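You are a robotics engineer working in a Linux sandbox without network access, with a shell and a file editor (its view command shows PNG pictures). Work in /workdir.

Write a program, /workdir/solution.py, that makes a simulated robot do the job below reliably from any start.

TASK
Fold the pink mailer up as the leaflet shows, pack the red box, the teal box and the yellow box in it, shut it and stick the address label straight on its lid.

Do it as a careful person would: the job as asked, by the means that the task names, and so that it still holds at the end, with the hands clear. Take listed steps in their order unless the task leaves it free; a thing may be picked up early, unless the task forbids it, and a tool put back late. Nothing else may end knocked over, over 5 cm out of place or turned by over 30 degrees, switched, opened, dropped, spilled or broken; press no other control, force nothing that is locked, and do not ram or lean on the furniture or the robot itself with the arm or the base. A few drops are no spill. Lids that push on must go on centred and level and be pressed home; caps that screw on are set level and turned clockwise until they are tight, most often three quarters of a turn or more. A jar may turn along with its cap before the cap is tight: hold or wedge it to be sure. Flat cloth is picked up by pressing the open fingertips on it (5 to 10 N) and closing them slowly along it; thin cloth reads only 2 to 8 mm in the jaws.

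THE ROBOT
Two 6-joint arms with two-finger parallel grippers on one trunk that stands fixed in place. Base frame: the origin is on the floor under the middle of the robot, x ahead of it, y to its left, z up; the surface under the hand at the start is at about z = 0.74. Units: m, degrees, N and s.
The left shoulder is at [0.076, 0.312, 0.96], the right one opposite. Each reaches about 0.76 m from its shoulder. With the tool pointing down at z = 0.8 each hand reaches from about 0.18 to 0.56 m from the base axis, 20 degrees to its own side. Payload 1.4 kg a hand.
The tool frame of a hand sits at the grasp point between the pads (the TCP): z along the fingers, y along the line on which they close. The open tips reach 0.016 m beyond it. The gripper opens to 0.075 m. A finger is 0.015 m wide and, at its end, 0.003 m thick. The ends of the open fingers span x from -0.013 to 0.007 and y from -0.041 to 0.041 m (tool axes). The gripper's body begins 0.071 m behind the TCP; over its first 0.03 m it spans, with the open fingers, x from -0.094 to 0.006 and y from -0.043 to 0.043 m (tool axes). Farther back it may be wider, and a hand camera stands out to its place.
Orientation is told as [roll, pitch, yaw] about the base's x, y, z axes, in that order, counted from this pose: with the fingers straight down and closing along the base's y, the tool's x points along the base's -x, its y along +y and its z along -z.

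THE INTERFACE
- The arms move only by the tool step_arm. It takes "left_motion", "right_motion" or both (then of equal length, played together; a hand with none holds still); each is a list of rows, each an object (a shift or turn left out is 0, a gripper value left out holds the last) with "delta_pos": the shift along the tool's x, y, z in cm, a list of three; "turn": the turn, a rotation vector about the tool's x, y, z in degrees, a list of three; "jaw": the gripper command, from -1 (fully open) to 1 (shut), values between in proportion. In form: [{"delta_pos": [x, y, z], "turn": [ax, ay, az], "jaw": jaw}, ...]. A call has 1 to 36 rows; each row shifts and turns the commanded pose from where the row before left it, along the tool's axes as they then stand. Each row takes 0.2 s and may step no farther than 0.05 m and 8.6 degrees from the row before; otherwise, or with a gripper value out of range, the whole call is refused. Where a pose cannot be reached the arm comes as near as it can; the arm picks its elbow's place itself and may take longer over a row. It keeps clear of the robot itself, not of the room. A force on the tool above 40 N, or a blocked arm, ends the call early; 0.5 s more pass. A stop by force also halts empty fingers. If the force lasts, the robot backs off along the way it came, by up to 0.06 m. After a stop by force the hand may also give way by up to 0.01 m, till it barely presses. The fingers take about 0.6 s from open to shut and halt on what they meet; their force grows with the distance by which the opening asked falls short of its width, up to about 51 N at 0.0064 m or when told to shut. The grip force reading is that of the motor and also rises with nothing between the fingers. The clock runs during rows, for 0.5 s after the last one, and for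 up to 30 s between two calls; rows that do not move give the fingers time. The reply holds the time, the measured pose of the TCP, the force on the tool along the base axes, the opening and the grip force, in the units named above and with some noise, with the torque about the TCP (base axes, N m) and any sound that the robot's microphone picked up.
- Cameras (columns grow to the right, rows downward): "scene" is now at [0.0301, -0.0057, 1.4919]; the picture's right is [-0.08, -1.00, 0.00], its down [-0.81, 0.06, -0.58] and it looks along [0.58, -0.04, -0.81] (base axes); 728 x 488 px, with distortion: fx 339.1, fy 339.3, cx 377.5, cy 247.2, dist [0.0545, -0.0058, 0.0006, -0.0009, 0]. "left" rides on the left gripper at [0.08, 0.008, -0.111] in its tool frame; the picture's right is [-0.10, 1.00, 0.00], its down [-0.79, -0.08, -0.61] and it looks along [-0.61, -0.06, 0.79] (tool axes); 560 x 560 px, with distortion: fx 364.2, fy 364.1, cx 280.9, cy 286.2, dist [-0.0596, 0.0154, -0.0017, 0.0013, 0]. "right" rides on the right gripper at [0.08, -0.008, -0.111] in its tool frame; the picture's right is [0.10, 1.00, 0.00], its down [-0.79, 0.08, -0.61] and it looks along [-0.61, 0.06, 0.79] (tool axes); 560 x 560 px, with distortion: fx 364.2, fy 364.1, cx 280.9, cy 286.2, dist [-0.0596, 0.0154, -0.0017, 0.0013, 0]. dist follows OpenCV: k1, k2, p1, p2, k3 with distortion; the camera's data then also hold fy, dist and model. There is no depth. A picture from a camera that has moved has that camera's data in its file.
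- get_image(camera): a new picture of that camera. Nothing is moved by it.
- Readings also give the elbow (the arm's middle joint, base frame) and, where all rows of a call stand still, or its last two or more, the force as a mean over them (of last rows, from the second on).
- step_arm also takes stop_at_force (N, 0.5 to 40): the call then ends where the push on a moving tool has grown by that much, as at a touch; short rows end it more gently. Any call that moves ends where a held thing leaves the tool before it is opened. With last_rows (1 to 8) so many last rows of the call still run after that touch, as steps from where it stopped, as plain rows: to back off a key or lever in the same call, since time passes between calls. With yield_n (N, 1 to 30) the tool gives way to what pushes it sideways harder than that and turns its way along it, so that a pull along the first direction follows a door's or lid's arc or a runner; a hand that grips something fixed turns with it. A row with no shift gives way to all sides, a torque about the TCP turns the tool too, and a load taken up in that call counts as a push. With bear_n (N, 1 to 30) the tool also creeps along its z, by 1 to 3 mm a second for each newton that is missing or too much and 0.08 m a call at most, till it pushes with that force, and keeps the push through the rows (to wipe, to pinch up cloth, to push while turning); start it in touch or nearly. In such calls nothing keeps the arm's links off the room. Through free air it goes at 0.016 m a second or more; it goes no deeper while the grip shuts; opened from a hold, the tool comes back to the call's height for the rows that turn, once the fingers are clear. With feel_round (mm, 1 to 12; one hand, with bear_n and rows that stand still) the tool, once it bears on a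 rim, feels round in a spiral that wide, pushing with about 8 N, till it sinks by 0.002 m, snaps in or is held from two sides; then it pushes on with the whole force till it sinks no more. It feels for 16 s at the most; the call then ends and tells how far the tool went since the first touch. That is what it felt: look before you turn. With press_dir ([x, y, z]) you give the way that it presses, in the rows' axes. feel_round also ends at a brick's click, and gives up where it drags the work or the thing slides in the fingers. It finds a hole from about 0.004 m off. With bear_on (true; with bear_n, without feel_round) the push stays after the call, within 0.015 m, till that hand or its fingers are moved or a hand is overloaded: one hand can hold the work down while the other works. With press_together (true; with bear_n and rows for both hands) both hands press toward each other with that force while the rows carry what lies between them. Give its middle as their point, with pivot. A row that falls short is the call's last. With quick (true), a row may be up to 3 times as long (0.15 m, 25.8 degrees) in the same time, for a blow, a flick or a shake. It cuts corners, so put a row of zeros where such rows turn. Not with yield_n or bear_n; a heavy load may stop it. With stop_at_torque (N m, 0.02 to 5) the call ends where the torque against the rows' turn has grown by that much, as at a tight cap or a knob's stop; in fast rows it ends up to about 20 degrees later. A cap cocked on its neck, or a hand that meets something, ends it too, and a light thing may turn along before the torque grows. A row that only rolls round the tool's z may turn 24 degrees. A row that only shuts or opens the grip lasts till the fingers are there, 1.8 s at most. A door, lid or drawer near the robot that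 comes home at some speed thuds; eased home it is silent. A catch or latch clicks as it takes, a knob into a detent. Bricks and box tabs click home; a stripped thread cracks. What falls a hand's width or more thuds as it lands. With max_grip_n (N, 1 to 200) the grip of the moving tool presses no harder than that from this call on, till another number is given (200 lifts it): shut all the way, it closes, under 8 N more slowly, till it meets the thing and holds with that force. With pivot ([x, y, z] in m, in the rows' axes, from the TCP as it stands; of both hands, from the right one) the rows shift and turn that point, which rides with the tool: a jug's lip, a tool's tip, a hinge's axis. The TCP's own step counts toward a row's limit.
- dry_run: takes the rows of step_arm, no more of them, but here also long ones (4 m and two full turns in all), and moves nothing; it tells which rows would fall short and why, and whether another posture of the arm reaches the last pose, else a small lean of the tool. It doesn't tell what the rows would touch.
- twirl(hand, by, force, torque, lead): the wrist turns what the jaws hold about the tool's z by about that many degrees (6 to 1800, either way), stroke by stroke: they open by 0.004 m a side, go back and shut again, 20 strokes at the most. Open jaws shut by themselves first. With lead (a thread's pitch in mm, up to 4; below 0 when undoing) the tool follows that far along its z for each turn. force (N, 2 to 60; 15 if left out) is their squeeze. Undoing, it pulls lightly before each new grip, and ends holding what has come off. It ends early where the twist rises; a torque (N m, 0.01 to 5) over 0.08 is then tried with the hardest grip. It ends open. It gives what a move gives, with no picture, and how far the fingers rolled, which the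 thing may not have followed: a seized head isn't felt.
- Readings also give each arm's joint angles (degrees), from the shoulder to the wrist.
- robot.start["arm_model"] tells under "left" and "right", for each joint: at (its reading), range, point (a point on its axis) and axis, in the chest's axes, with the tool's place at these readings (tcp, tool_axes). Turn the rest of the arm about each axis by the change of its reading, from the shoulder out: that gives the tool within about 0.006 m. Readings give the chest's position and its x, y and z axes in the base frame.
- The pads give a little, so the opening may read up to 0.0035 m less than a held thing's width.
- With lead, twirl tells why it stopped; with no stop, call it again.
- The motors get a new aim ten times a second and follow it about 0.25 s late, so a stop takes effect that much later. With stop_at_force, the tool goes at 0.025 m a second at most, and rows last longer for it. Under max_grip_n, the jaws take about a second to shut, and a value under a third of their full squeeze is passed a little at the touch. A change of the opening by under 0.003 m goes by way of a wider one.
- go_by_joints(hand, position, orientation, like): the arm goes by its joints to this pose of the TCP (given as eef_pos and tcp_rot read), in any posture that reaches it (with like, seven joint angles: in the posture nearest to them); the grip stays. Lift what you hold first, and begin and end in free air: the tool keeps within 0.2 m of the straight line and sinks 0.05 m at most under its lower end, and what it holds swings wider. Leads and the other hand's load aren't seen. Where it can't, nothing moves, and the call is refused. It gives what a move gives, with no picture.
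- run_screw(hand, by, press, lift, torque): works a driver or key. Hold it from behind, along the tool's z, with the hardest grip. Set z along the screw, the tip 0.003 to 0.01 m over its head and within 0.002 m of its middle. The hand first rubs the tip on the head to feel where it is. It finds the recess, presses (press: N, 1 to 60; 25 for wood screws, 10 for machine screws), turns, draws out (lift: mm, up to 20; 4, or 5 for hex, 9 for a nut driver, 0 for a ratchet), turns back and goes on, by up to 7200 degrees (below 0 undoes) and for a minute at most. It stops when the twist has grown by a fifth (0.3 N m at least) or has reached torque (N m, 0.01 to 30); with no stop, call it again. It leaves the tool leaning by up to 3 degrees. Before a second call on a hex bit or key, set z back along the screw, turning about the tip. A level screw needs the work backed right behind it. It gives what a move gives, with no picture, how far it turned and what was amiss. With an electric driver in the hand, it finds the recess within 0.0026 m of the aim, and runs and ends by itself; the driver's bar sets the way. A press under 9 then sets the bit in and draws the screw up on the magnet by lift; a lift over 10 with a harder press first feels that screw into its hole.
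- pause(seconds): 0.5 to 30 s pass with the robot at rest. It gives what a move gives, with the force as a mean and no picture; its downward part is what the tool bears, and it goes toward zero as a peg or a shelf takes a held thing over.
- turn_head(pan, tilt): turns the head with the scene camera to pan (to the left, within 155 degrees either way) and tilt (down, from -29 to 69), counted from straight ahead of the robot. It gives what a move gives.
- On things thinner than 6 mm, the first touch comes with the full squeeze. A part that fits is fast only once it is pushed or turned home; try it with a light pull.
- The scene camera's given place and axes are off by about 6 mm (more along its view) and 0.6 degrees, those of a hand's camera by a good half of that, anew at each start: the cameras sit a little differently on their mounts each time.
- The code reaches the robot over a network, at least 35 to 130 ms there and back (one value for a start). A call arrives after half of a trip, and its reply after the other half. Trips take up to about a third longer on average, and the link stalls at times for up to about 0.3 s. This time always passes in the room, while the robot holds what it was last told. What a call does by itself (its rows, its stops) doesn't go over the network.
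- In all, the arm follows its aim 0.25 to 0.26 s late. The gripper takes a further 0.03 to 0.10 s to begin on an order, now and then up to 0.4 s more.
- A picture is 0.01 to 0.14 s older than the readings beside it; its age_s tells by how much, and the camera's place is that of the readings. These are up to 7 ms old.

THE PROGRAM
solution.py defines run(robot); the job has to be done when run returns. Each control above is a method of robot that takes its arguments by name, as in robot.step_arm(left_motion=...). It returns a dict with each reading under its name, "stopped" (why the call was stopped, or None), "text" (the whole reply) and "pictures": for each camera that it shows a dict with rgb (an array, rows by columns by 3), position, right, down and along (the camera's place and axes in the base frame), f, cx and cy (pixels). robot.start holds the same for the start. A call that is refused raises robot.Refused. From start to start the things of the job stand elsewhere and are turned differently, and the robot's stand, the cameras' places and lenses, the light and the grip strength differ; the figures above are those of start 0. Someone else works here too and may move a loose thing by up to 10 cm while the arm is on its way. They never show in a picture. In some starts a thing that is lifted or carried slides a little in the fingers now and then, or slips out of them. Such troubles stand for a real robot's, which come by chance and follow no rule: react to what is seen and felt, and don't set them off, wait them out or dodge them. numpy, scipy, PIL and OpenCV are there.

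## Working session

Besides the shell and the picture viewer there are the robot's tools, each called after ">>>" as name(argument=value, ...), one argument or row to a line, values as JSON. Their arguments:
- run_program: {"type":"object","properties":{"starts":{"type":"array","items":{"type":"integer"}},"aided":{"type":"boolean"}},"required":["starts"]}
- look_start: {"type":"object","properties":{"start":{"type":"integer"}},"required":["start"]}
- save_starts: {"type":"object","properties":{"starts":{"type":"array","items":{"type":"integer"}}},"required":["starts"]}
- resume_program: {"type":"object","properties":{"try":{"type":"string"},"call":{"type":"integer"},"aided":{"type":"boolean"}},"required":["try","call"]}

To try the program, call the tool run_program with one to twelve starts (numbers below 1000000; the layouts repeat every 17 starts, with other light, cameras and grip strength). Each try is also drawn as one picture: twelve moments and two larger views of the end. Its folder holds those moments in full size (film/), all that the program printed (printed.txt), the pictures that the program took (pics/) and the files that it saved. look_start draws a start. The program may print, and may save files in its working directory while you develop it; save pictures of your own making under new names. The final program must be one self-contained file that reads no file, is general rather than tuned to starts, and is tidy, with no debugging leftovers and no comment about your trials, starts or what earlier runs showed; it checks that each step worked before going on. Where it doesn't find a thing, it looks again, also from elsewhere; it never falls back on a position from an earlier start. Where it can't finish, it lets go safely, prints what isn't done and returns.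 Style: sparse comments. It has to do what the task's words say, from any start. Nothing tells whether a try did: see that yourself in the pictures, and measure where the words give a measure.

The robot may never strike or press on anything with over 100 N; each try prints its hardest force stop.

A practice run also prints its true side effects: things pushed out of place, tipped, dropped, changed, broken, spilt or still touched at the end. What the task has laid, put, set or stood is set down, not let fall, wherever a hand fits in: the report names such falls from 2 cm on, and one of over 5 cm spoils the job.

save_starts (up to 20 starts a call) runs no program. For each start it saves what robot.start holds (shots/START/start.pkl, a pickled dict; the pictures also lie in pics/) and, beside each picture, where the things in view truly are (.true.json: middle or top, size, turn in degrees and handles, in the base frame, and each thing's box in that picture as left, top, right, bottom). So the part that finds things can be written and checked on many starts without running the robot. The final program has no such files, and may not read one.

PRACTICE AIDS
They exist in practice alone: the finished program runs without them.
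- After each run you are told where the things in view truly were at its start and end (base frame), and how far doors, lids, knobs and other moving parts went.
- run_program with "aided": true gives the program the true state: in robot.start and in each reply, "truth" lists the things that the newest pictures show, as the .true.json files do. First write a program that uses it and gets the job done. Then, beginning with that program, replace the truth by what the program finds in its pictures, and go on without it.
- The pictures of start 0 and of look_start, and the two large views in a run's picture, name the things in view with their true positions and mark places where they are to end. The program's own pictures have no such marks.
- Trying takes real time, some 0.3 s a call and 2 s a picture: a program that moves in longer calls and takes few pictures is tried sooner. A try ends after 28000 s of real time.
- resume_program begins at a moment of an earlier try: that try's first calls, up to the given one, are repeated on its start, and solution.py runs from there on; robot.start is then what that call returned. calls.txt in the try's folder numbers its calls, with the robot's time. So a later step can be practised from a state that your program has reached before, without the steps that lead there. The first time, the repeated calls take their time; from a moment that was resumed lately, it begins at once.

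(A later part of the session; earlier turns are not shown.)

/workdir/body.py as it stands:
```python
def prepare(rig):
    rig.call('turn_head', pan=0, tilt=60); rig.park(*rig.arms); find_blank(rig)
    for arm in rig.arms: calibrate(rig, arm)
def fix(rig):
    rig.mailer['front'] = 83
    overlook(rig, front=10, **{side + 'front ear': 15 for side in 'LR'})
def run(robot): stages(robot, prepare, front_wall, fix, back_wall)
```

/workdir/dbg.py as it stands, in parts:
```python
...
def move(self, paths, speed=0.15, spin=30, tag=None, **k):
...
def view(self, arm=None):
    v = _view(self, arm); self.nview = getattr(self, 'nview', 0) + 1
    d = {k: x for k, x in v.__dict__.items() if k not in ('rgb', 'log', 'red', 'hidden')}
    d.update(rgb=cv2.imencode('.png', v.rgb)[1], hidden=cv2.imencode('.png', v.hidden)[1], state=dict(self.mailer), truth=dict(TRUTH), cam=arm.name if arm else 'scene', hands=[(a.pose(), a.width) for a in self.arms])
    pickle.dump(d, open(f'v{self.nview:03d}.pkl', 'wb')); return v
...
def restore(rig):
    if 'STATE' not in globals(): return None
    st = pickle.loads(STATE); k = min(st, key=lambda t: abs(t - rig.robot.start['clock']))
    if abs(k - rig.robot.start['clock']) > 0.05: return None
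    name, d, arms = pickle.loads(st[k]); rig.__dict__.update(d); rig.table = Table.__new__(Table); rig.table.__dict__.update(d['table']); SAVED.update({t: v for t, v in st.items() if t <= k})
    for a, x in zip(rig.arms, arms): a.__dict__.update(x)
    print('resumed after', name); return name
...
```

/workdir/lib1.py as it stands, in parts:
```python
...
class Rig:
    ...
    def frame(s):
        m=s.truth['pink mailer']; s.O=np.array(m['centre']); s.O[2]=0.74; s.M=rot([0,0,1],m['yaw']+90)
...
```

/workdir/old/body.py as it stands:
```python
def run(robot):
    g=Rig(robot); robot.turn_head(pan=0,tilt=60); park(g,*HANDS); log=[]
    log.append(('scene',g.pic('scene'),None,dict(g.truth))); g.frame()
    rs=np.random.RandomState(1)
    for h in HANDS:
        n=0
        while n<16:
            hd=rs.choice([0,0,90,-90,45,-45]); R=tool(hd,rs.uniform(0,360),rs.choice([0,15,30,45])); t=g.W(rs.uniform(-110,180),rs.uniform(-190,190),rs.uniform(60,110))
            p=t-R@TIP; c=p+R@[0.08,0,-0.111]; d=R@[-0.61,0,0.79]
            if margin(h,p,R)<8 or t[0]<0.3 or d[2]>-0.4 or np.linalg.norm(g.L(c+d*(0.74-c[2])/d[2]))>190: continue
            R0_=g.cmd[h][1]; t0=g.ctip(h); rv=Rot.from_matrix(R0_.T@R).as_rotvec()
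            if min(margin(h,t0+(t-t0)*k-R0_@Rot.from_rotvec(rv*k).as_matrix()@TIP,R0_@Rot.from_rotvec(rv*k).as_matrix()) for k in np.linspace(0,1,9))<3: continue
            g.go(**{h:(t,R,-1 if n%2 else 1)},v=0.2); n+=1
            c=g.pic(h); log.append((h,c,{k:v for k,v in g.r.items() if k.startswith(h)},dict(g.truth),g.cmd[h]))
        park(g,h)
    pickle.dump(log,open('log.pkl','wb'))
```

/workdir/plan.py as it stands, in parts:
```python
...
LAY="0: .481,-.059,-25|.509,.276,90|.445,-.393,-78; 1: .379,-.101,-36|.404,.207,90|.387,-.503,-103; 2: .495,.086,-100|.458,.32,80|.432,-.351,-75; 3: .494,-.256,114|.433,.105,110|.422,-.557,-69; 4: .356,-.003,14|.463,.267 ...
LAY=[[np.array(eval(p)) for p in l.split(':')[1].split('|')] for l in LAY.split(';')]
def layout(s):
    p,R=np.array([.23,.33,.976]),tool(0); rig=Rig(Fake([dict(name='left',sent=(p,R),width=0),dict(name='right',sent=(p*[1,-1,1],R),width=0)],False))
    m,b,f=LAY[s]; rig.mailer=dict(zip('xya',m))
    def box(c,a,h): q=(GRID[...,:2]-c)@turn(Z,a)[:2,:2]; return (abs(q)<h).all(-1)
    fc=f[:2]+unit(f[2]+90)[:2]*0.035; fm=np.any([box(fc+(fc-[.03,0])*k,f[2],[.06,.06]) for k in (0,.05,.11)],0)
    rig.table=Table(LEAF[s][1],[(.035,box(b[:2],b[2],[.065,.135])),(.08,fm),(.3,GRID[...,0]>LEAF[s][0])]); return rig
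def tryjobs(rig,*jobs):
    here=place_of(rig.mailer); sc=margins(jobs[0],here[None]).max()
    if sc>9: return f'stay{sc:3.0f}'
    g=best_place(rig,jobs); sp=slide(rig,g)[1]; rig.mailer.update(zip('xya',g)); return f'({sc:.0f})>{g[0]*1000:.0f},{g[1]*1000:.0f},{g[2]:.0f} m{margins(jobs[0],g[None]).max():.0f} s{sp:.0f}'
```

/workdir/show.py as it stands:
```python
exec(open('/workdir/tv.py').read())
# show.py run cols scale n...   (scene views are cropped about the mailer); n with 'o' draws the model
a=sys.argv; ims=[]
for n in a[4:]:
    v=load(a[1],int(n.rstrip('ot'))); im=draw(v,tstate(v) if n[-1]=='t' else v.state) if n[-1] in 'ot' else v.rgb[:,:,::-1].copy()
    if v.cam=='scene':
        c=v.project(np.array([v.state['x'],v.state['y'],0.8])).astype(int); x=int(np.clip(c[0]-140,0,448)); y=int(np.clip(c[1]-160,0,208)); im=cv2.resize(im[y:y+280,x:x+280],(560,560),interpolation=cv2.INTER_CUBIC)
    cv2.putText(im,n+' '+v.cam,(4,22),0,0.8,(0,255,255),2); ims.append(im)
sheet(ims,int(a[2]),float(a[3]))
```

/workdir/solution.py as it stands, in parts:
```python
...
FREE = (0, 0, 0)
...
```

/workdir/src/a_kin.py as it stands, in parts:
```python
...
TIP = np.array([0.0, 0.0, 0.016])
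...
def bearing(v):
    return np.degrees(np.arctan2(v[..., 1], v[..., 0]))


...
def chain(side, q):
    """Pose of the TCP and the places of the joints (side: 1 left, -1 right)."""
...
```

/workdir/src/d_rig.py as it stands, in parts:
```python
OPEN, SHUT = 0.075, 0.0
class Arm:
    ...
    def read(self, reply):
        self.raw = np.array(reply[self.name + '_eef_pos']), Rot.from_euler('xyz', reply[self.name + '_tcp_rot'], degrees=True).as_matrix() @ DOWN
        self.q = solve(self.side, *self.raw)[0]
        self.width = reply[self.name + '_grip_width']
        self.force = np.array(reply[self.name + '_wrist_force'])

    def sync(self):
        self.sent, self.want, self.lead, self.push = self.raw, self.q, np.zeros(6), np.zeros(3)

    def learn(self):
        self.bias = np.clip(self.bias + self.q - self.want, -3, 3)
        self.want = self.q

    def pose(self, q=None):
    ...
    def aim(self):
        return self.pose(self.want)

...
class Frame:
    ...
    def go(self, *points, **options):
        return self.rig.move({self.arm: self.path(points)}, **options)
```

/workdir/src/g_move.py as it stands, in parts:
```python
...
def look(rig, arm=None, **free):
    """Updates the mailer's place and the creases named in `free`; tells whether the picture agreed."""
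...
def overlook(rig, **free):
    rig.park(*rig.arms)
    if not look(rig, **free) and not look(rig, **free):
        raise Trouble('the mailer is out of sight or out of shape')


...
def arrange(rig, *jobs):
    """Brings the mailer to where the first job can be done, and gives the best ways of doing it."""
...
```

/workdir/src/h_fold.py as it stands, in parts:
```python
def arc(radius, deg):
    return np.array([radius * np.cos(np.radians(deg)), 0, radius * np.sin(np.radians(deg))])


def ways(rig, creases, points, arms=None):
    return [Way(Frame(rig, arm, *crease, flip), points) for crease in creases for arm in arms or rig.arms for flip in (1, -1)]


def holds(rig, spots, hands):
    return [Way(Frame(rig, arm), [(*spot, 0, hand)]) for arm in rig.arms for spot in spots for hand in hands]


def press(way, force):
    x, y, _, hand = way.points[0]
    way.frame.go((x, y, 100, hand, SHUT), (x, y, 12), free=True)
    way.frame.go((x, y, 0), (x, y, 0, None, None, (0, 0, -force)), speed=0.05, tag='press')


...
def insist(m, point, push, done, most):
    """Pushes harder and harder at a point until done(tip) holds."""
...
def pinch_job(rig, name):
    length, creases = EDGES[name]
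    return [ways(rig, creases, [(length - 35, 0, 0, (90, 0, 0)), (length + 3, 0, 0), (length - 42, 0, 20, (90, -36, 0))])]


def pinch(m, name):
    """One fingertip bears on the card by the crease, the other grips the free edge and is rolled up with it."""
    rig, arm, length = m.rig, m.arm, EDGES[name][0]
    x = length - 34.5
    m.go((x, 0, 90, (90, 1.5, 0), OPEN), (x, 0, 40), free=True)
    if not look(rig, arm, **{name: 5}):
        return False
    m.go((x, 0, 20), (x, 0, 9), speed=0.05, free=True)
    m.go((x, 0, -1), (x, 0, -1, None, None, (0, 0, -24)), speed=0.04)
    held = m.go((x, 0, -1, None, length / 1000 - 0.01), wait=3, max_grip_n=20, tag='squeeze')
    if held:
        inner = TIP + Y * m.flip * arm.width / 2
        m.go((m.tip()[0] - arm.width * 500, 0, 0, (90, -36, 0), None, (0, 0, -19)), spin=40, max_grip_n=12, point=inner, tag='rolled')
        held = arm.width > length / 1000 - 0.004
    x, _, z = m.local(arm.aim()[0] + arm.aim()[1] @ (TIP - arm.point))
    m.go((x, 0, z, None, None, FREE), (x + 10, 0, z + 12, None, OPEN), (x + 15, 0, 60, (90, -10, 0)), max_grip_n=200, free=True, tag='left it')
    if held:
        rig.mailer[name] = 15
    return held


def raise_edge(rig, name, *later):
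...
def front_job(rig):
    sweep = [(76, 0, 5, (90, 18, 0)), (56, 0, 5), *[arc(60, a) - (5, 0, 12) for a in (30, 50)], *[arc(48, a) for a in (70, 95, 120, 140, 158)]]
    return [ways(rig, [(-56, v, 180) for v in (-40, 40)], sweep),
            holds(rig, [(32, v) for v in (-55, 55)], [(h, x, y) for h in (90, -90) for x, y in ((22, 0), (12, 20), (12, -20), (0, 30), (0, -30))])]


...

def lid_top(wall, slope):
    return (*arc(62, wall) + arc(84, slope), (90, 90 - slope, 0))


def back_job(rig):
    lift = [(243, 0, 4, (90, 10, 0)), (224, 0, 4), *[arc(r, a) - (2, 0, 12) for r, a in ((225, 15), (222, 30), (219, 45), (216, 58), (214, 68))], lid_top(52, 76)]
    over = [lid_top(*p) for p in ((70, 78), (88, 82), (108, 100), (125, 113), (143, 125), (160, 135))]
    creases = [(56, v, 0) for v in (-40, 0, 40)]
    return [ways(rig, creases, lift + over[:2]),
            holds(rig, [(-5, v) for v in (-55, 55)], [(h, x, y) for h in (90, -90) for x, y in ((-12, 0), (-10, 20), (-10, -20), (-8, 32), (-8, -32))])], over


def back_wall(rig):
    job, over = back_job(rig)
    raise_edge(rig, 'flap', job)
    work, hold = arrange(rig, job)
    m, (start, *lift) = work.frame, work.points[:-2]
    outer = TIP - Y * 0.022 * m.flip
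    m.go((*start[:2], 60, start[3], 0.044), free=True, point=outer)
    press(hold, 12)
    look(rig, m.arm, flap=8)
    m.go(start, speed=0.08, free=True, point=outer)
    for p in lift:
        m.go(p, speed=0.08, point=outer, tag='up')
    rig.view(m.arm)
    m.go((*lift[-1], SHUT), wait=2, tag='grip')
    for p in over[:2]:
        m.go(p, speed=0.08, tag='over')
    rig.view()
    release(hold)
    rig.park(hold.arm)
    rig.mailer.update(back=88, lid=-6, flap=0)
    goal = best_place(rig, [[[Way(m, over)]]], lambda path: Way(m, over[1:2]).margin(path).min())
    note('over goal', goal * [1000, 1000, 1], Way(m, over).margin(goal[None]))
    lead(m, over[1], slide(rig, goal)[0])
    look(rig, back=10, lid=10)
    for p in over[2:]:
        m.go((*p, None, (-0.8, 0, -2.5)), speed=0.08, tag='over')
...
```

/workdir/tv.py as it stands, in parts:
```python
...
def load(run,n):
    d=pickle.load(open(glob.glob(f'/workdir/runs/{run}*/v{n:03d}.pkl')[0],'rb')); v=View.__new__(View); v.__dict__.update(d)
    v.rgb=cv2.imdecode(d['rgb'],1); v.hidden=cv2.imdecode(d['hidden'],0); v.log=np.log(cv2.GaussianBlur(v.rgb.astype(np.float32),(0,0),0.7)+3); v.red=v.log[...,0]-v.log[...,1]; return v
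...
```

>>> resume_program(
  try="045_start11",
  call=83,
  aided=true,
)

```text
start 11: the program ran to its end; ended at 147 s after 23 calls; force stops 0; side effects: none; picture: runs/046_start11/film.png
truly, at the start (base frame, m): pink mailer middle [0.423, 0.003, 0.741], turned -123.0 degrees; red box middle [0.363, 0.278, 0.759], turned 95.0 degrees; pink mailer inside top [0.426, 0.001, 0.742], turned -123.0 degrees; teal box middle [0.447, 0.285, 0.76], turned 95.0 degrees; yellow box middle [0.532, 0.292, 0.759], turned 95.0 degrees; address label middle [0.436, -0.399, 0.815], turned -88.0 degrees; pink mailer right front ear middle [0.289, -0.045, 0.741], turned to -0.0 degrees (shut 90.0, open 0.0); pink mailer right wall top middle [0.337, -0.127, 0.741], turned to 0.0 degrees (shut 90.0, open 0.0); pink mailer right outer wall middle [0.356, -0.099, 0.741], turned to -0.0 degrees (shut 90.0, open 0.0); pink mailer right inner wall middle [0.319, -0.154, 0.741], turned to 0.0 degrees (shut 90.0, open 0.0); pink mailer front wall middle [0.351, 0.051, 0.741], turned to 0.0 degrees (shut 90.0, open 0.0); pink mailer right back ear middle [0.432, -0.139, 0.741], turned to 0.0 degrees (shut 90.0, open 0.0); pink mailer back wall middle [0.496, -0.045, 0.741], turned to -0.0 degrees (shut 90.0, open 0.0); pink mailer left front ear middle [0.414, 0.144, 0.741], turned to -0.0 degrees (shut 90.0, open 0.0); pink mailer right lid wing middle [0.51, -0.181, 0.741], turned to 0.0 degrees (shut 90.0, open 0.0); pink mailer left outer wall middle [0.49, 0.105, 0.741], turned to -0.0 degrees (shut 90.0, open 0.0)
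truly, at the end (base frame, m): pink mailer middle [0.421, 0.004, 0.741], turned -124.0 degrees; pink mailer inside top [0.425, 0.002, 0.742], turned -124.0 degrees; address label middle [0.436, -0.399, 0.815], turned -88.0 degrees; pink mailer front wall middle [0.374, 0.036, 0.772], turned to 88.5 degrees (shut 90.0, open 0.0); pink mailer right front ear middle [0.304, -0.051, 0.77], turned to -22.8 degrees (shut 90.0, open 0.0); pink mailer right outer wall middle [0.352, -0.097, 0.741], turned to 0.0 degrees (shut 90.0, open 0.0); pink mailer left front ear middle [0.429, 0.133, 0.77], turned to -22.8 degrees (shut 90.0, open 0.0); pink mailer right wall top middle [0.334, -0.124, 0.741], turned to -0.0 degrees (shut 90.0, open 0.0); pink mailer back wall middle [0.493, -0.045, 0.741], turned to 0.0 degrees (shut 90.0, open 0.0); pink mailer right inner wall middle [0.315, -0.151, 0.741], turned to -0.0 degrees (shut 90.0, open 0.0); pink mailer left outer wall middle [0.49, 0.105, 0.741], turned to 0.1 degrees (shut 90.0, open 0.0); pink mailer right back ear middle [0.428, -0.138, 0.741], turned to 0.0 degrees (shut 90.0, open 0.0); pink mailer left wall top middle [0.509, 0.132, 0.741], turned to -0.0 degrees (shut 90.0, open 0.0); pink mailer left back ear middle [0.556, 0.049, 0.741], turned to 0.1 degrees (shut 90.0, open 0.0); pink mailer left inner wall middle [0.527, 0.159, 0.741], turned to -0.0 degrees (shut 90.0, open 0.0); pink mailer lid middle [0.564, -0.094, 0.741], turned to -0.0 degrees (shut 90.0, open 0.0)
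truly, parts that move: pink mailer right front ear turns from 90 (shut) to 0 (open) degrees: -0 at the start, -47.6 to -0 on the way, -22.8 at the end; pink mailer right wall top turns from 90 (shut) to 0 (open) degrees: 0 at the start, 0 to 0 on the way, -0 at the end; pink mailer right outer wall turns from 90 (shut) to 0 (open) degrees: -0 at the start, -0 to 0.2 on the way, 0 at the end; pink mailer right inner wall turns from 90 (shut) to 0 (open) degrees: 0 at the start, 0 to 0 on the way, -0 at the end; pink mailer front wall turns from 90 (shut) to 0 (open) degrees: 0 at the start, 0 to 155.5 on the way, 88.5 at the end; pink mailer right back ear turns from 90 (shut) to 0 (open) degrees: 0 at the start, 0 to 0 on the way, 0 at the end; pink mailer back wall turns from 90 (shut) to 0 (open) degrees: -0 at the start, -0.2 to -0 on the way, 0 at the end; pink mailer left front ear turns from 90 (shut) to 0 (open) degrees: -0 at the start, -47.6 to -0 on the way, -22.8 at the end
!! room left -1 None
TROUBLE the left arm could not be calibrated
```

```bash
cd /workdir && cat runs/046*/printed.txt | head; sed -n 78,88p runs/045*/calls.txt | cut -c1-150; head -5 runs/046*/calls.txt | cut -c1-150; python3 -c "
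import pickle; print(pickle.load(open('runs/045_start11/state.pkl','rb')).keys())"; tail -c 300 solution.py | head -c 200; grep -c STATE solution.py
```

```text
!! room left -1 None
TROUBLE the left arm could not be calibrated
78 114.7 s step_arm
79 115.5 s step_arm
80 117.3 s step_arm
81 119.2 s step_arm
82 122.4 s step_arm
83 122.5 s get_image
84 126.5 s step_arm
85 126.6 s get_image
86 129.6 s step_arm
87 129.7 s get_image
88 133.6 s step_arm
1 1.3 s turn_head
2 4.3 s step_arm
3 4.5 s get_image
4 5.0 s get_image
5 5.1 s get_image
dict_keys([59.7, 122.4])
00\x00\x00\x00\x00\x00\xf0?\x00\x00\x00\x00\x00\x00\xf0?\x00\x00\x00\x00\x00\x00\xf0\xbf\x94t\x94bh\xaeh\x05h\x08K\x00\x85\x94h\n\x87\x94R\x94(K\x01K\x03\x85\x94h\x12\x89C\x18\x00\x00\x00\x00\x00\x00\3
```

```bash
cd /workdir && sed -i "s/rig.robot.start\['clock'\]) > 0.05/rig.robot.start['clock']) > 0.7/" dbg.py && ./mk 045
```

```text
02:11:43
```

>>> resume_program(
  try="045_start11",
  call=83,
  aided=true,
)

```text
start 11: the program ran to its end; ended at 214 s after 56 calls; force stops 0; side effects: none; picture: runs/047_start11/film.png
truly, at the start (base frame, m): pink mailer middle [0.423, 0.003, 0.741], turned -123.0 degrees; red box middle [0.363, 0.278, 0.759], turned 95.0 degrees; pink mailer inside top [0.426, 0.001, 0.742], turned -123.0 degrees; teal box middle [0.447, 0.285, 0.76], turned 95.0 degrees; yellow box middle [0.532, 0.292, 0.759], turned 95.0 degrees; address label middle [0.436, -0.399, 0.815], turned -88.0 degrees; pink mailer right front ear middle [0.289, -0.045, 0.741], turned to -0.0 degrees (shut 90.0, open 0.0); pink mailer right wall top middle [0.337, -0.127, 0.741], turned to 0.0 degrees (shut 90.0, open 0.0); pink mailer right outer wall middle [0.356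, -0.099, 0.741], turned to -0.0 degrees (shut 90.0, open 0.0); pink mailer right inner wall middle [0.319, -0.154, 0.741], turned to 0.0 degrees (shut 90.0, open 0.0); pink mailer front wall middle [0.351, 0.051, 0.741], turned to 0.0 degrees (shut 90.0, open 0.0); pink mailer right back ear middle [0.432, -0.139, 0.741], turned to 0.0 degrees (shut 90.0, open 0.0); pink mailer back wall middle [0.496, -0.045, 0.741], turned to -0.0 degrees (shut 90.0, open 0.0); pink mailer left front ear middle [0.414, 0.144, 0.741], turned to -0.0 degrees (shut 90.0, open 0.0); pink mailer right lid wing middle [0.51, -0.181, 0.741], turned to 0.0 degrees (shut 90.0, open 0.0); pink mailer left outer wall middle [0.49, 0.105, 0.741], turned to -0.0 degrees (shut 90.0, open 0.0)
truly, at the end (base frame, m): pink mailer middle [0.429, 0.037, 0.741], turned -180.0 degrees; red box middle [0.363, 0.278, 0.759], turned 95.0 degrees; pink mailer inside top [0.429, 0.033, 0.742], turned -180.0 degrees; teal box middle [0.447, 0.285, 0.76], turned 95.0 degrees; yellow box middle [0.532, 0.292, 0.759], turned 95.0 degrees; address label middle [0.436, -0.399, 0.815], turned -88.0 degrees; pink mailer right front ear middle [0.317, 0.103, 0.77], turned to -22.7 degrees (shut 90.0, open 0.0); purple gift board middle [0.447, 0.285, 0.745], turned 95.0 degrees; label feeder middle [0.479, -0.398, 0.777], turned -88.0 degrees; pink mailer front wall middle [0.429, 0.094, 0.772], turned to 87.6 degrees (shut 90.0, open 0.0); pink mailer right inner wall middle [0.241, 0.036, 0.741], turned to 0.0 degrees (shut 90.0, open 0.0); pink mailer right wall top middle [0.273, 0.036, 0.741], turned to 0.0 degrees (shut 90.0, open 0.0); pink mailer right outer wall middle [0.307, 0.036, 0.741], turned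 to 0.0 degrees (shut 90.0, open 0.0); pink mailer tuck flap middle [0.429, -0.217, 0.751], turned to 20.3 degrees (shut 90.0, open 0.0); pink mailer right lid wing middle [0.323, -0.138, 0.741], turned to 0.4 degrees (shut 90.0, open 0.0); pink mailer left front ear middle [0.54, 0.104, 0.77], turned to -22.7 degrees (shut 90.0, open 0.0)
truly, parts that move: pink mailer right front ear turns from 90 (shut) to 0 (open) degrees: -0 at the start, -22.8 to -0 on the way, -22.7 at the end; pink mailer right wall top turns from 90 (shut) to 0 (open) degrees: 0 at the start, 0 to 0 on the way, 0 at the end; pink mailer right outer wall turns from 90 (shut) to 0 (open) degrees: -0 at the start, -0 to -0 on the way, 0 at the end; pink mailer right inner wall turns from 90 (shut) to 0 (open) degrees: 0 at the start, 0 to 0 on the way, 0 at the end; pink mailer front wall turns from 90 (shut) to 0 (open) degrees: 0 at the start, 0 to 90.6 on the way, 87.6 at the end; pink mailer right back ear turns from 90 (shut) to 0 (open) degrees: 0 at the start, 0 to 0.1 on the way, 0.1 at the end; pink mailer back wall turns from 90 (shut) to 0 (open) degrees: -0 at the start, -0.1 to 0.7 on the way, -0 at the end; pink mailer left front ear turns from 90 (shut) to 0 (open) degrees: -0 at the start, -22.8 to -0 on the way, -22.7 at the end
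 -35 -0] d [-2.3 1.2 0.1] e [0 1 -0] w 52.9 F [1 -1 20] | M430,36,-90 TF49
left it  r c [266 -35 61] d [0 0 0] e [0 0 0] w 75.1 F [-1 2 -0] | M429,37,-90 TF22
   ways (np.int64(2), np.int64(0)) 13.18
press    l c [-5 -55 0] d [-2.7 -1.5 -0.2] e [-0 1 0] w 0 F [-1 -0 13] | M429,37,-90 FW88 RFE-23 TF22
   look 33 [-0.4 -2.7 0.2] F88 F23 LFE-26 RFE-0 104 0.92
up       r c [280 -40 4] d [-1.3 1.6 -1.2] e [1 0 -0] w 43.9 F [1 -1 0] | M429,37,-90 FW88 RFE-23 TF19
up       r c [271 -40 46] d [-0.5 2.1 0.2] e [1 0 0] w 43.9 F [1 0 -0] | M429,37,-90 FW88 RFE-23 TF20
up       r c [246 -40 99] d [-0.4 1.6 -0.8] e [0 0 -0] w 43.9 F [1 1 -1] | M429,37,-90 FW88 RFE-23 TF20
up       r c [209 -40 143] d [-1.1 1.3 1.3] e [0 0 0] w 43.9 F [-0 -0 -2] | M429,37,-90 FW88 LFE-23 RFE-23 TF20
up       r c [168 -40 171] d [-0.5 1.1 0.5] e [0 0 0] w 43.9 F [1 -3 -2] | M429,37,-90 FW88 LFE-23 RFE-23
up       r c [134 -40 186] d [-1.2 1.4 0.7] e [0 1 0] w 43.9 F [1 -1 -1] | M429,37,-90 FW88 LFE-23 RFE-23
up       r c [114 -40 130] d [-2.3 0.9 -0.3] e [0 1 -0] w 43.9 F [-1 0 1] | M429,37,-90 FW88 LFE-23 RFE-23
grip     r c [114 -40 130] d [-1.2 0.6 -0.7] e [0 0 -0] w 0 F [-2 2 -1] | M429,37,-90 FW88 LFE-23 RFE-23
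over     r c [95 -40 140] d [-1.1 2.1 1.4] e [0 1 -0] w 0 F [1 -2 -1] | M429,37,-90 FW88 LFE-23 RFE-23
over     r c [70 -40 145] d [-0.3 1 0.4] e [0 0 -0] w 0 F [2 -4 0] | M429,37,-90 FW88 LFE-23 RFE-23
over goal [410 -200 -70] [14.2]
led      r c [315 -34 145] d [-0.3 0.7 1.2] e [0 0 -0] w 0 F [-1 -2 -0] | M429,37,-90 FW88 RFE-23 TF20
   look 36 [-24.8 201.1 -9] F88 B84 LID-6 LFE-26 RFE-0 29 0.08
over     r c [22 -40 142] d [-6.3 1.5 -4.2] e [1 2 -0] w 0 F [0 2 0] | M429,37,-90 RFE-23 TF20
over     r c [-12 -40 128] d [-6.9 0.8 -7.9] e [0 2 -0] w 0 F [1 -3 -0] | M429,37,-90 TF20
over     r c [-42 -40 106] d [-7.8 3 -9.6] e [1 2 -0] w 0 F [0 -1 0] | M429,37,-90 TF20
over     r c [-62 -40 81] d [-7.4 2.9 -11.1] e [2 3 -1] w 0 F [1 -2 -0] | M429,37,-90 TF20
return   r c [76 -40 144] d [1.7 0.2 -0.2] e [0 0 0] w 0 F [-0 -1 -0] | M429,37,-90 RFE-23 TF20
open     r c [76 -40 144] d [2 1.1 0.2] e [0 -0 0] w 30.1 F [-1 -2 -0] | M429,37,-90 RFE-23 TF20
!! room right -7 away
away     r c [106 -7 234] d [0.9 -0.7 -1.2] e [-0 0 -0] w 30.1 F [-1 -3 -2] | M429,37,-90 FW88 RFE-23 TF20
!! room right 1 None
   look 38 [-10.6 235.4 -18.8] F87 B73 LID-16 F3 LFE-26 RFE0 97 0.34
   look 39 [-42.9 225.7 -22] F90 B74 LID-13 F4 LFE-26 RFE2 51 0.18
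TROUBLE the mailer is out of sight or out of shape
```

```bash
cd /workdir && python3 - <<'E'
p='src/h_fold.py'; s=open(p).read()
a=s.index("    lift = [(243"); b=s.index("    over = [lid_top")
s=s[:a]+"""    lift = [(240, 0, 4, (90, 25, 0)), (208, 0, 4), *[(*arc(r, a), (90, 25 - a / 8, 0)) for r, a in ((205, 12), (201, 27), (197, 42), (192, 55), (186, 65))], lid_top(52, 76)]
"""+s[b:]
s=s.replace("outer = TIP - Y * 0.022 * m.flip","outer = TIP - Y * 0.027 * m.flip").replace("start[3], 0.044)","start[3], 0.054)")
s=s.replace("""def back_wall(rig):
    job, over = back_job(rig)
    raise_edge(rig, 'flap', job)
""","""def tuck_flap(rig):
    raise_edge(rig, 'flap', back_job(rig)[0])


def back_wall(rig):
    job, over = back_job(rig)
""")
open(p,'w').write(s)
E
sed -i 's/fix, back_wall/fix, tuck_flap, back_wall/' body.py; ./mk 047; head -20 runs/047*/printed.txt | cut -c1-160
```

```text
02:17:36
resumed after front_wall
   look 28 [0.2 0 -0] F81 LFE-19 RFE-1 334 0.97
== fix: call 84 t 122.4 view 28 M421,4,-34 FW88 LFE-23 RFE-23
goal [425 40 -90] -37.75 20.19 12
carry left [-60 -45 0] 1 (0, 0, 100, (90, 0, 0), 0.05) 25
   look 29 [0.1 -3.7 0.4] F86 LFE-24 RFE-1 145 0.73
led      l c [-89 60 34] d [0.8 0.5 0.4] e [0 -0 0] w 1.3 F [-2 -0 -1] | M431,42,-90/2 FW88 LFE-23 RFE-23
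   look 30 [5.8 3.2 0.1] F88 LFE-26 RFE-0 272 0.87
   ways (np.int64(2), np.int64(0)) 18.82
   look 31 [-2 0.8 0.2] F88 LFE-26 RFE-0 F-1 73 0.97
squeeze  r c [249 -35 -1] d [5.7 -1.6 -0.3] e [-0 -1 -0] w 62.6 F [2 0 26] | M430,40,-90 
rolled   r c [223 -35 -0] d [-7.3 0.7 -3.9] e [0 2 -1] w 46.6 F [-0 -1 15] | M431,39,-90 TF12
left it  r c [264 -34 61] d [0 0 0] e [0 0 0] w 75.1 F [-1 2 -0] | M430,39,-90 TF12
   ways (np.int64(2), np.int64(0)) 19.02
   look 32 [0.5 -5.2 -0.2] F88 F9 LFE-26 RFE-0 76 0.89
squeeze  r c [249 -35 -1] d [7.5 -1.1 -0.3] e [-0 -1 0] w 54.2 F [2 0 28] | M430,36,-90 TF12
rolled   r c [229 -35 -0] d [-2.3 1.2 0.1] e [0 1 -0] w 52.9 F [1 -1 20] | M430,36,-90 TF49
left it  r c [266 -35 61] d [0 0 0] e [0 0 0] w 75.1 F [-1 2 -0] | M429,37,-90 TF22
   ways (np.int64(2), np.int64(0)) 13.18
press    l c [-5 -55 0] d [-2.7 -1.5 -0.2] e [-0 1 0] w 0 F [-1 -0 13] | M429,37,-90 FW88 RFE-23 TF22
```

>>> resume_program(
  try="045_start11",
  call=83,
  aided=true,
)

```text
start 11: the program ran to its end; ended at 216 s after 55 calls; force stops 1, the hardest at 40 N; side effects: none; picture: runs/048_start11/film.png
truly, at the start (base frame, m): pink mailer middle [0.423, 0.003, 0.741], turned -123.0 degrees; red box middle [0.363, 0.278, 0.759], turned 95.0 degrees; pink mailer inside top [0.426, 0.001, 0.742], turned -123.0 degrees; teal box middle [0.447, 0.285, 0.76], turned 95.0 degrees; yellow box middle [0.532, 0.292, 0.759], turned 95.0 degrees; address label middle [0.436, -0.399, 0.815], turned -88.0 degrees; pink mailer right front ear middle [0.289, -0.045, 0.741], turned to -0.0 degrees (shut 90.0, open 0.0); pink mailer right wall top middle [0.337, -0.127, 0.741], turned to 0.0 degrees (shut 90.0, open 0.0); pink mailer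 right outer wall middle [0.356, -0.099, 0.741], turned to -0.0 degrees (shut 90.0, open 0.0); pink mailer right inner wall middle [0.319, -0.154, 0.741], turned to 0.0 degrees (shut 90.0, open 0.0); pink mailer front wall middle [0.351, 0.051, 0.741], turned to 0.0 degrees (shut 90.0, open 0.0); pink mailer right back ear middle [0.432, -0.139, 0.741], turned to 0.0 degrees (shut 90.0, open 0.0); pink mailer back wall middle [0.496, -0.045, 0.741], turned to -0.0 degrees (shut 90.0, open 0.0); pink mailer left front ear middle [0.414, 0.144, 0.741], turned to -0.0 degrees (shut 90.0, open 0.0); pink mailer right lid wing middle [0.51, -0.181, 0.741], turned to 0.0 degrees (shut 90.0, open 0.0); pink mailer left outer wall middle [0.49, 0.105, 0.741], turned to -0.0 degrees (shut 90.0, open 0.0)
truly, at the end (base frame, m): pink mailer middle [0.387, -0.156, 0.741], turned -160.0 degrees; red box middle [0.363, 0.278, 0.759], turned 95.0 degrees; pink mailer inside top [0.388, -0.16, 0.742], turned -160.0 degrees; teal box middle [0.447, 0.285, 0.76], turned 95.0 degrees; yellow box middle [0.532, 0.292, 0.759], turned 95.0 degrees; address label middle [0.436, -0.399, 0.815], turned -88.0 degrees; pink mailer right lid wing middle [0.331, -0.31, 0.818], turned to 0.5 degrees (shut 90.0, open 0.0); pink mailer tuck flap middle [0.436, -0.29, 0.898], turned to -0.8 degrees (shut 90.0, open 0.0); purple gift board middle [0.447, 0.285, 0.745], turned 95.0 degrees; pink mailer right back ear middle [0.31, -0.274, 0.752], turned to 0.5 degrees (shut 90.0, open 0.0); pink mailer right inner wall middle [0.211, -0.221, 0.741], turned to -0.0 degrees (shut 90.0, open 0.0); pink mailer lid middle [0.43, -0.274, 0.817], turned to 57.4 degrees (shut 90.0, open 0.0); pink mailer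 right wall top middle [0.241, -0.21, 0.741], turned to -0.0 degrees (shut 90.0, open 0.0); label feeder middle [0.479, -0.398, 0.777], turned -88.0 degrees; pink mailer right outer wall middle [0.273, -0.198, 0.741], turned to 0.0 degrees (shut 90.0, open 0.0); pink mailer back wall middle [0.416, -0.236, 0.752], turned to 21.0 degrees (shut 90.0, open 0.0)
truly, parts that move: pink mailer right front ear turns from 90 (shut) to 0 (open) degrees: -0 at the start, -22.8 to -0 on the way, -22.7 at the end; pink mailer right wall top turns from 90 (shut) to 0 (open) degrees: 0 at the start, -0.1 to 0 on the way, -0 at the end; pink mailer right outer wall turns from 90 (shut) to 0 (open) degrees: -0 at the start, -0 to 0.6 on the way, 0 at the end; pink mailer right inner wall turns from 90 (shut) to 0 (open) degrees: 0 at the start, -0.1 to 0 on the way, -0 at the end; pink mailer front wall turns from 90 (shut) to 0 (open) degrees: 0 at the start, 0 to 90.8 on the way, 87.7 at the end; pink mailer right back ear turns from 90 (shut) to 0 (open) degrees: 0 at the start, 0 to 0.6 on the way, 0.5 at the end; pink mailer back wall turns from 90 (shut) to 0 (open) degrees: -0 at the start, -0.1 to 52.1 on the way, 21 at the end; pink mailer left front ear turns from 90 (shut) to 0 (open) degrees: -0 at the start, -22.8 to -0 on the way, -22.8 at the end
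E-26 RFE-1 248 0.83
   ways (np.int64(2), np.int64(0)) 15.98
press    l c [-5 -55 0] d [-2.3 1.7 -0.5] e [0 0 0] w 0 F [-1 1 16] | M410,82,-91 FW88 RFE-23 TF16
   look 34 [-2 1.3 0.1] F89 F16 LFE-23 RFE-1 118 0.97
up       r c [264 -40 4] d [10.3 -1.4 -1.1] e [-0 -2 -1] w 54.4 F [3 -2 0] | M410,82,-91 FW88 RFE-23 TF17
up       r c [257 -40 43] d [8 -1.8 1.9] e [-0 -2 -0] w 54.4 F [2 -0 -0] | M410,82,-91 BW5 FW88 LID6 RFE-23 TF25
up       r c [235 -40 91] d [7.1 -1.8 2.8] e [0 -1 -0] w 54.4 F [1 -0 -1] | M410,82,-91 BW14 FW88 LID12 RFE-23 TF26
up       r c [202 -40 132] d [8 -1 7.3] e [1 -1 -0] w 54.4 F [1 -0 -2] | M410,82,-91 BW27 FW88 LID14 RFE-23 TF26
up       r c [166 -40 157] d [12.6 -1.6 5.9] e [1 -1 -0] w 54.4 F [2 -1 0] | M410,82,-91 BW37 FW88 LID15 RFE-23 TF28
up       r c [135 -40 169] d [12.4 -2.7 8.2] e [1 -1 -0] w 54.4 F [3 -2 1] | M410,82,-91 BW49 FW88 LID14 RFE-23 TF27
up       r c [114 -40 130] d [17.3 -3.1 15.1] e [1 -2 -0] w 54.4 F [4 -3 3] | M410,82,-91 BW46 FW88 LID26 RFE-23 TF18
grip     r c [114 -40 130] d [10.7 -2 9.2] e [1 -2 -0] w 1.3 F [1 0 1] | M410,82,-91 BW33 FW88 LID48 RFE-23 TF-3
over     r c [95 -40 140] d [12.4 -3 9.2] e [0 -2 -0] w 1.3 F [3 -2 -0] | M410,81,-91 BW44 FW88 LID42 RFE-23 TF-6
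over     r c [70 -40 145] d [13.9 -2.3 10.7] e [0 -2 -0] w 1.3 F [2 -2 1] | M410,81,-91 BW52 FW88 LID42 RFE-23 TF-11
over goal [410 -200 -70] [14.2]
led      r c [362 -11 145] d [2 -6.3 2.2] e [-0 0 0] w 1.3 F [-1 -2 -0] | M380,-129,-70/5 BW32 FW88 LID31 TF14
   look 37 [-26 73.5 0.7] F89 B86 LID-6 LFE-24 RFE-1 180 0.54
over     r c [22 -40 142] d [-3.4 -2.7 1.4] e [1 1 -0] w 1.3 F [1 1 1] | M374,-100,-70 BW37 FW88 LID42 TF19
over     r c [-12 -40 128] d [-1.8 -1.7 2.6] e [0 1 -0] w 1.3 F [0 -3 1] | M374,-94,-71 BW22 FW88 LID76 TF14
over     r c [-42 -40 106] d [-4.8 0.2 4.2] e [0 1 0] w 1.3 F [0 -2 2] | M376,-93,-71/8 BW20 FW88 LID105 RFE-23 TF6
over     r c [-62 -40 81] d [-4.7 2.9 4.6] e [1 1 -0] w 1.3 F [1 -2 1] | M379,-95,-71/18 BW20 FW88 LID129 RFE-23 TF2
return   r c [76 -40 144] d [1.6 -7.8 2.1] e [-0 -0 -0] w 1.3 F [-1 -1 -0] | M387,-157,-70/5 BW22 LID54
open     r c [76 -40 144] d [1.8 -7 3] e [-0 0 0] w 30.2 F [-0 -0 -1] | M387,-156,-70 BW21 FW88 LID57
!! room right -7 away
away     r c [106 -7 234] d [5.4 -1.1 -0.2] e [2 -1 -0] w 30.2 F [-1 -3 -1] | M387,-156,-70 BW21 FW88 LID57
!! room right 1 None
   look 39 [-22 44.8 0.5] F89 B69 LID-2 F20 LFE-23 RFE-1 236 0.69
== back_wall: call 139 t 215.4 view 39 M387,-156,-70 BW21 LID57
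```

```bash
cd /workdir && head -22 runs/048*/printed.txt | cut -c1-260; python3 show.py 048 3 0.8 35t 36t 37t
```

```text
resumed after fix
goal [410 40 -70] -37.75 29.82 12
carry left [-60 -45 0] 1 (0, 0, 100, (90, 0, 0), 0.05) 25
   look 29 [0.3 -3.6 0.5] F86 LFE-24 RFE-1 148 0.73
led      l c [-106 26 34] d [-1.4 0.7 -0.8] e [0 0 -0] w 1.1 F [2 0 -2] | M411,44,-71/1 FW89 LFE-23 RFE-23
   look 30 [0.2 4.6 -0.1] F87 LFE-23 RFE-1 376 0.91
   ways (np.int64(2), np.int64(0)) 28.79
   look 31 [-0.3 1.5 0.2] F87 LFE-23 RFE-1 F-1 77 0.99
squeeze  r c [249 -35 -1] d [4.8 -0.9 -0.7] e [0 -0 0] w 60.1 F [3 -1 27] | M410,43,-70 
rolled   r c [224 -35 -0] d [1.7 -0.5 -1.2] e [-0 -0 -0] w 53.8 F [3 0 18] | M410,43,-70 TF39
   >> ['stopped in row 2 (right hand): the force on the tool passed its limit at 40 N (the readings are from after the stop); the commanded pose is now the measured one']
left it  r c [253 -37 19] d [0 0 0] e [0 0 0] w 43.7 F [0 0 1] | M410,41,-70 TF16
== tuck_flap: call 99 t 152.9 view 31 M410,41,-70 TF16
goal [410 80 -90] 6.78 16.17 12
carry left [-60 -45 0] 1 (0, 0, 100, (90, 0, 0), 0.05) 25
   look 32 [-0.6 -6 0.5] F85 F15 LFE-26 RFE-2 146 0.69
led      l c [-109 -6 34] d [0 0.4 -1] e [-0 0 -0] w 1.3 F [0 -1 0] | M410,82,-91/1 FW90 LFE-23 RFE-23
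   look 33 [0.6 1.8 -0.3] F88 F15 LFE-26 RFE-1 248 0.83
   ways (np.int64(2), np.int64(0)) 15.98
press    l c [-5 -55 0] d [-2.3 1.7 -0.5] e [0 0 0] w 0 F [-1 1 16] | M410,82,-91 FW88 RFE-23 TF16
   look 34 [-2 1.3 0.1] F89 F16 LFE-23 RFE-1 118 0.97
up       r c [264 -40 4] d [10.3 -1.4 -1.1] e [-0 -2 -1] w 54.4 F [3 -2 0] | M410,82,-91 FW88 RFE-23 TF17
```

View /workdir/tmp/a.png

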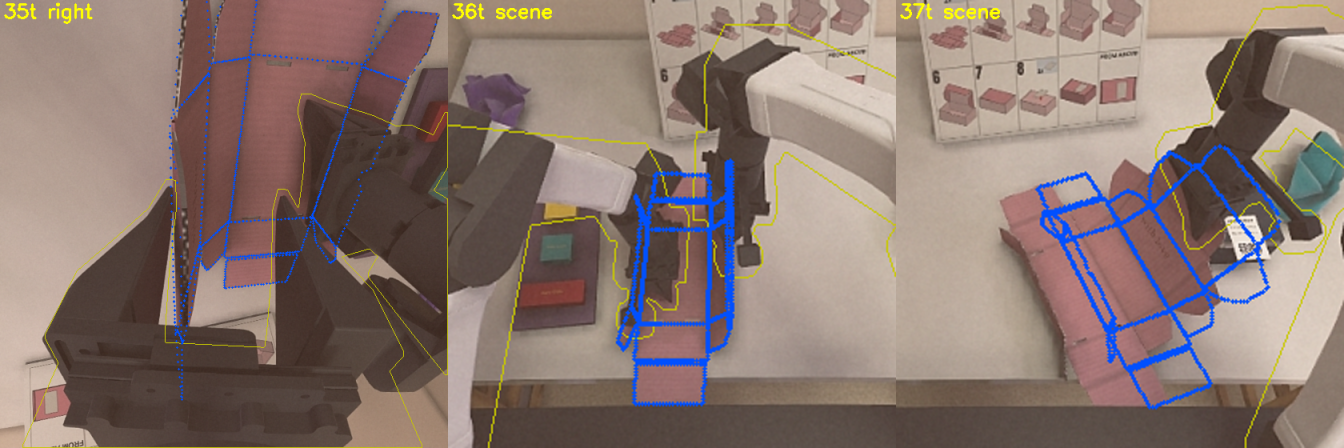

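```bash
cd /workdir && python3 - <<'E'
p='src/d_rig.py'; s=open(p).read()
s=s.replace('''        self.sent, self.want, self.lead, self.push = self.raw, self.q, np.zeros(6), np.zeros(3)

    def learn(self):
        self.bias = np.clip(self.bias + self.q - self.want, -3, 3)
        self.want = self.q
''','''        """After a stop the commanded pose is not known, and is inferred from where the arm rests."""
        self.want, self.lead, self.push, self.lost = self.q, np.zeros(6), np.zeros(3), True
        self.sent = chain(self.side, self.q - self.bias)[:2]

    def learn(self):
        if self.lost:
            self.sent = chain(self.side, self.q + self.lead * self.lag - self.bias)[:2]
        else:
            self.bias = np.clip(self.bias + self.q - self.want, -3, 3)
        self.want, self.lost = self.q, False
''')
open(p,'w').write(s)
p='src/h_fold.py'; s=open(p).read()
s=s.replace('''    m.go((x, 0, z, None, None, FREE), (x + 10, 0, z + 12, None, OPEN), (x + 15, 0, 60, (90, -10, 0)), max_grip_n=200, free=True, tag='left it')
''','''    m.go((x, 0, z, None, arm.width, FREE), (x + 10, 0, z + 12, None, OPEN))
    m.go((x + 15, 0, 60, (90, -10, 0), OPEN), max_grip_n=200, free=True, tag='left it')
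''')
a=s.index("def lid_top")
s=s[:a]+'''def back_job(rig):
    scoop = [(240, 0, 4, (90, 25, 0)), (208, 0, 4), *[arc(r, a) for r, a in ((205, 12), (201, 27), (197, 42), (192, 55), (184, 68), (170, 80), (150, 91))]]
    down = [(1, 0, 110, (90, 30, 0)), (8, 0, 75), (9, 0, 50), arc(48, 100), (*arc(48, 120), (90, 20, 0))]
    return [ways(rig, [(56, v, 0) for v in (-40, 0, 40)], scoop + down + [arc(48, 140), arc(48, 158)]),
            holds(rig, [(-10, v) for v in (-55, 55)], [(h, x, y) for h in (90, -90) for x, y in ((-20, 0), (-19, 20), (-19, -20))])]


def tuck_flap(rig):
    raise_edge(rig, 'flap', back_job(rig))


def back_wall(rig):
    work, hold = arrange(rig, back_job(rig))
    m, (start, *sweep) = work.frame, work.points
    m.go((*start[:2], 60, start[3], SHUT), free=True)
    press(hold, 12)
    look(rig, m.arm, flap=8)
    m.go(start, speed=0.08, free=True)
    for k, p in enumerate(sweep[:-2]):
        m.go((*p, None, None)[:5] + ((-1.5, 0, 0) if k > 8 else None,), speed=0.08, tag='up')
    rig.view()
    x, y = hold.points[0][:2]
    m.go((*sweep[-3], None, (-1, 0, -3)), tag='lean')
    hold.frame.go((x, y, 0, None, None, FREE), (x - 35, y, 75), (x - 140, y, 110), tag='gone')
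    for p in sweep[-2:]:
        m.go(p, speed=0.08, tag='over')
    insist(m, sweep[-1], (-0.3, 0, -1), lambda p: bearing(p[::2] - [0, 2]) > 152, 7)
    rig.view()
    m.go((-35, 0, 40, None, None, FREE), (10, 0, 50, (90, 30, 0)), (70, 0, 60), (90, 0, 140), tag='back')
    rig.mailer.update(back=83, lid=3, flap=12)
    rig.move({m.arm: [(m.arm.aim()[0] + 0.07 * Z,)], hold.arm: [(hold.arm.aim()[0] + 0.07 * Z,)]})
    overlook(rig, back=10, lid=10, flap=10, **{side + 'back ear': 15 for side in 'LR'})
'''
open(p,'w').write(s)
s=open('dbg.py').read()
s=s.replace("for a, x in zip(rig.arms, arms): a.__dict__.update(x)","for a, x in zip(rig.arms, arms): a.lost = False; a.__dict__.update(x)")
open('dbg.py','w').write(s)
E
cat > t.py <<'E'
exec(open('/workdir/plan.py').read())
for s in range(17):
    rig=layout(s); t=time.time(); out=[]
    fj=front_job(rig); bj=back_job(rig)
    out.append(tryjobs(rig,pinch_job(rig,'front'),fj)); out.append(tryjobs(rig,fj)); rig.mailer['front']=83
    out.append(tryjobs(rig,pinch_job(rig,'flap'),bj)); out.append(tryjobs(rig,bj))
    print(s,LAY[s][0],' | '.join(out))
E
python3 t.py; ./mk 048
```

```text
0 [  0.481  -0.059 -25.   ] (-8)>470,-60,-40 m14 s12 | stay 28 | (-51)>440,80,-80 m17 s12 | stay 12
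1 [  0.379  -0.101 -36.   ] stay 20 | stay 17 | (-10)>425,-40,-80 m42 s12 | stay 18
2 [   0.495    0.086 -100.   ] stay 14 | (6)>470,80,-100 m14 s12 | (7)>425,40,-120 m14 s12 | stay 11
3 [  0.494  -0.256 114.   ] stay 32 | (-32)>470,-220,50 m15 s12 | (-62)>425,-300,80 m20 s12 | (-44)>425,-140,-120 m10 s4
4 [ 0.356 -0.003 14.   ] stay 11 | (0)>395,-60,20 m17 s6 | (-79)>395,-120,70 m17 s8 | (8)>410,-140,80 m13 s12
5 [  0.427  -0.176 -20.   ] stay 14 | (-1)>410,-160,-20 m15 s12 | (-65)>425,-20,-80 m39 s12 | stay 13
6 [ 0.328 -0.182 -9.   ] (3)>380,-160,-40 m24 s12 | stay 18 | (-5)>425,-40,-80 m35 s12 | stay 12
7 [  0.344  -0.25  -21.   ] stay 17 | (0)>395,-220,-40 m15 s12 | (-2)>425,-80,-80 m39 s12 | stay 12
8 [ 0.443 -0.156 28.   ] (2)>440,-220,50 m14 s12 | stay 33 | (-59)>425,-240,90 m18 s12 | (-29)>425,-180,120 m11 s12
9 [  0.345  -0.153 -16.   ] stay 17 | (0)>380,-160,-40 m18 s12 | (-5)>425,-40,-80 m35 s12 | stay 12
10 [ 0.449  0.056 38.   ] stay 18 | stay 33 | (-38)>410,-80,70 m25 s0 | stay 12
11 [  0.423   0.003 -33.   ] stay 17 | stay 20 | (-38)>410,60,-70 m30 s12 | stay 13
12 [ 0.298 -0.154 15.   ] (-12)>380,-160,-50 m29 s8 | stay 25 | (3)>410,-80,-80 m34 s12 | stay 12
13 [ 0.332 -0.24  37.   ] stay 17 | (1)>380,-240,40 m22 s8 | (-48)>410,-280,80 m21 s12 | (-39)>425,-60,-80 m14 s12
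14 [ 0.376 -0.178  2.   ] stay 19 | (0)>410,-140,0 m14 s12 | (-113)>305,-160,-10 m14 s12 | (-99)>425,-40,-80 m18 s12
15 [ 0.394 -0.113 -2.   ] stay 13 | (8)>410,-120,0 m22 s12 | (-116)>305,-160,-10 m14 s12 | (-99)>425,-40,-80 m18 s12
16 [  0.419  -0.205 102.   ] stay 34 | stay 12 | stay 29 | (-4)>425,-180,120 m11 s12
02:29:14
```

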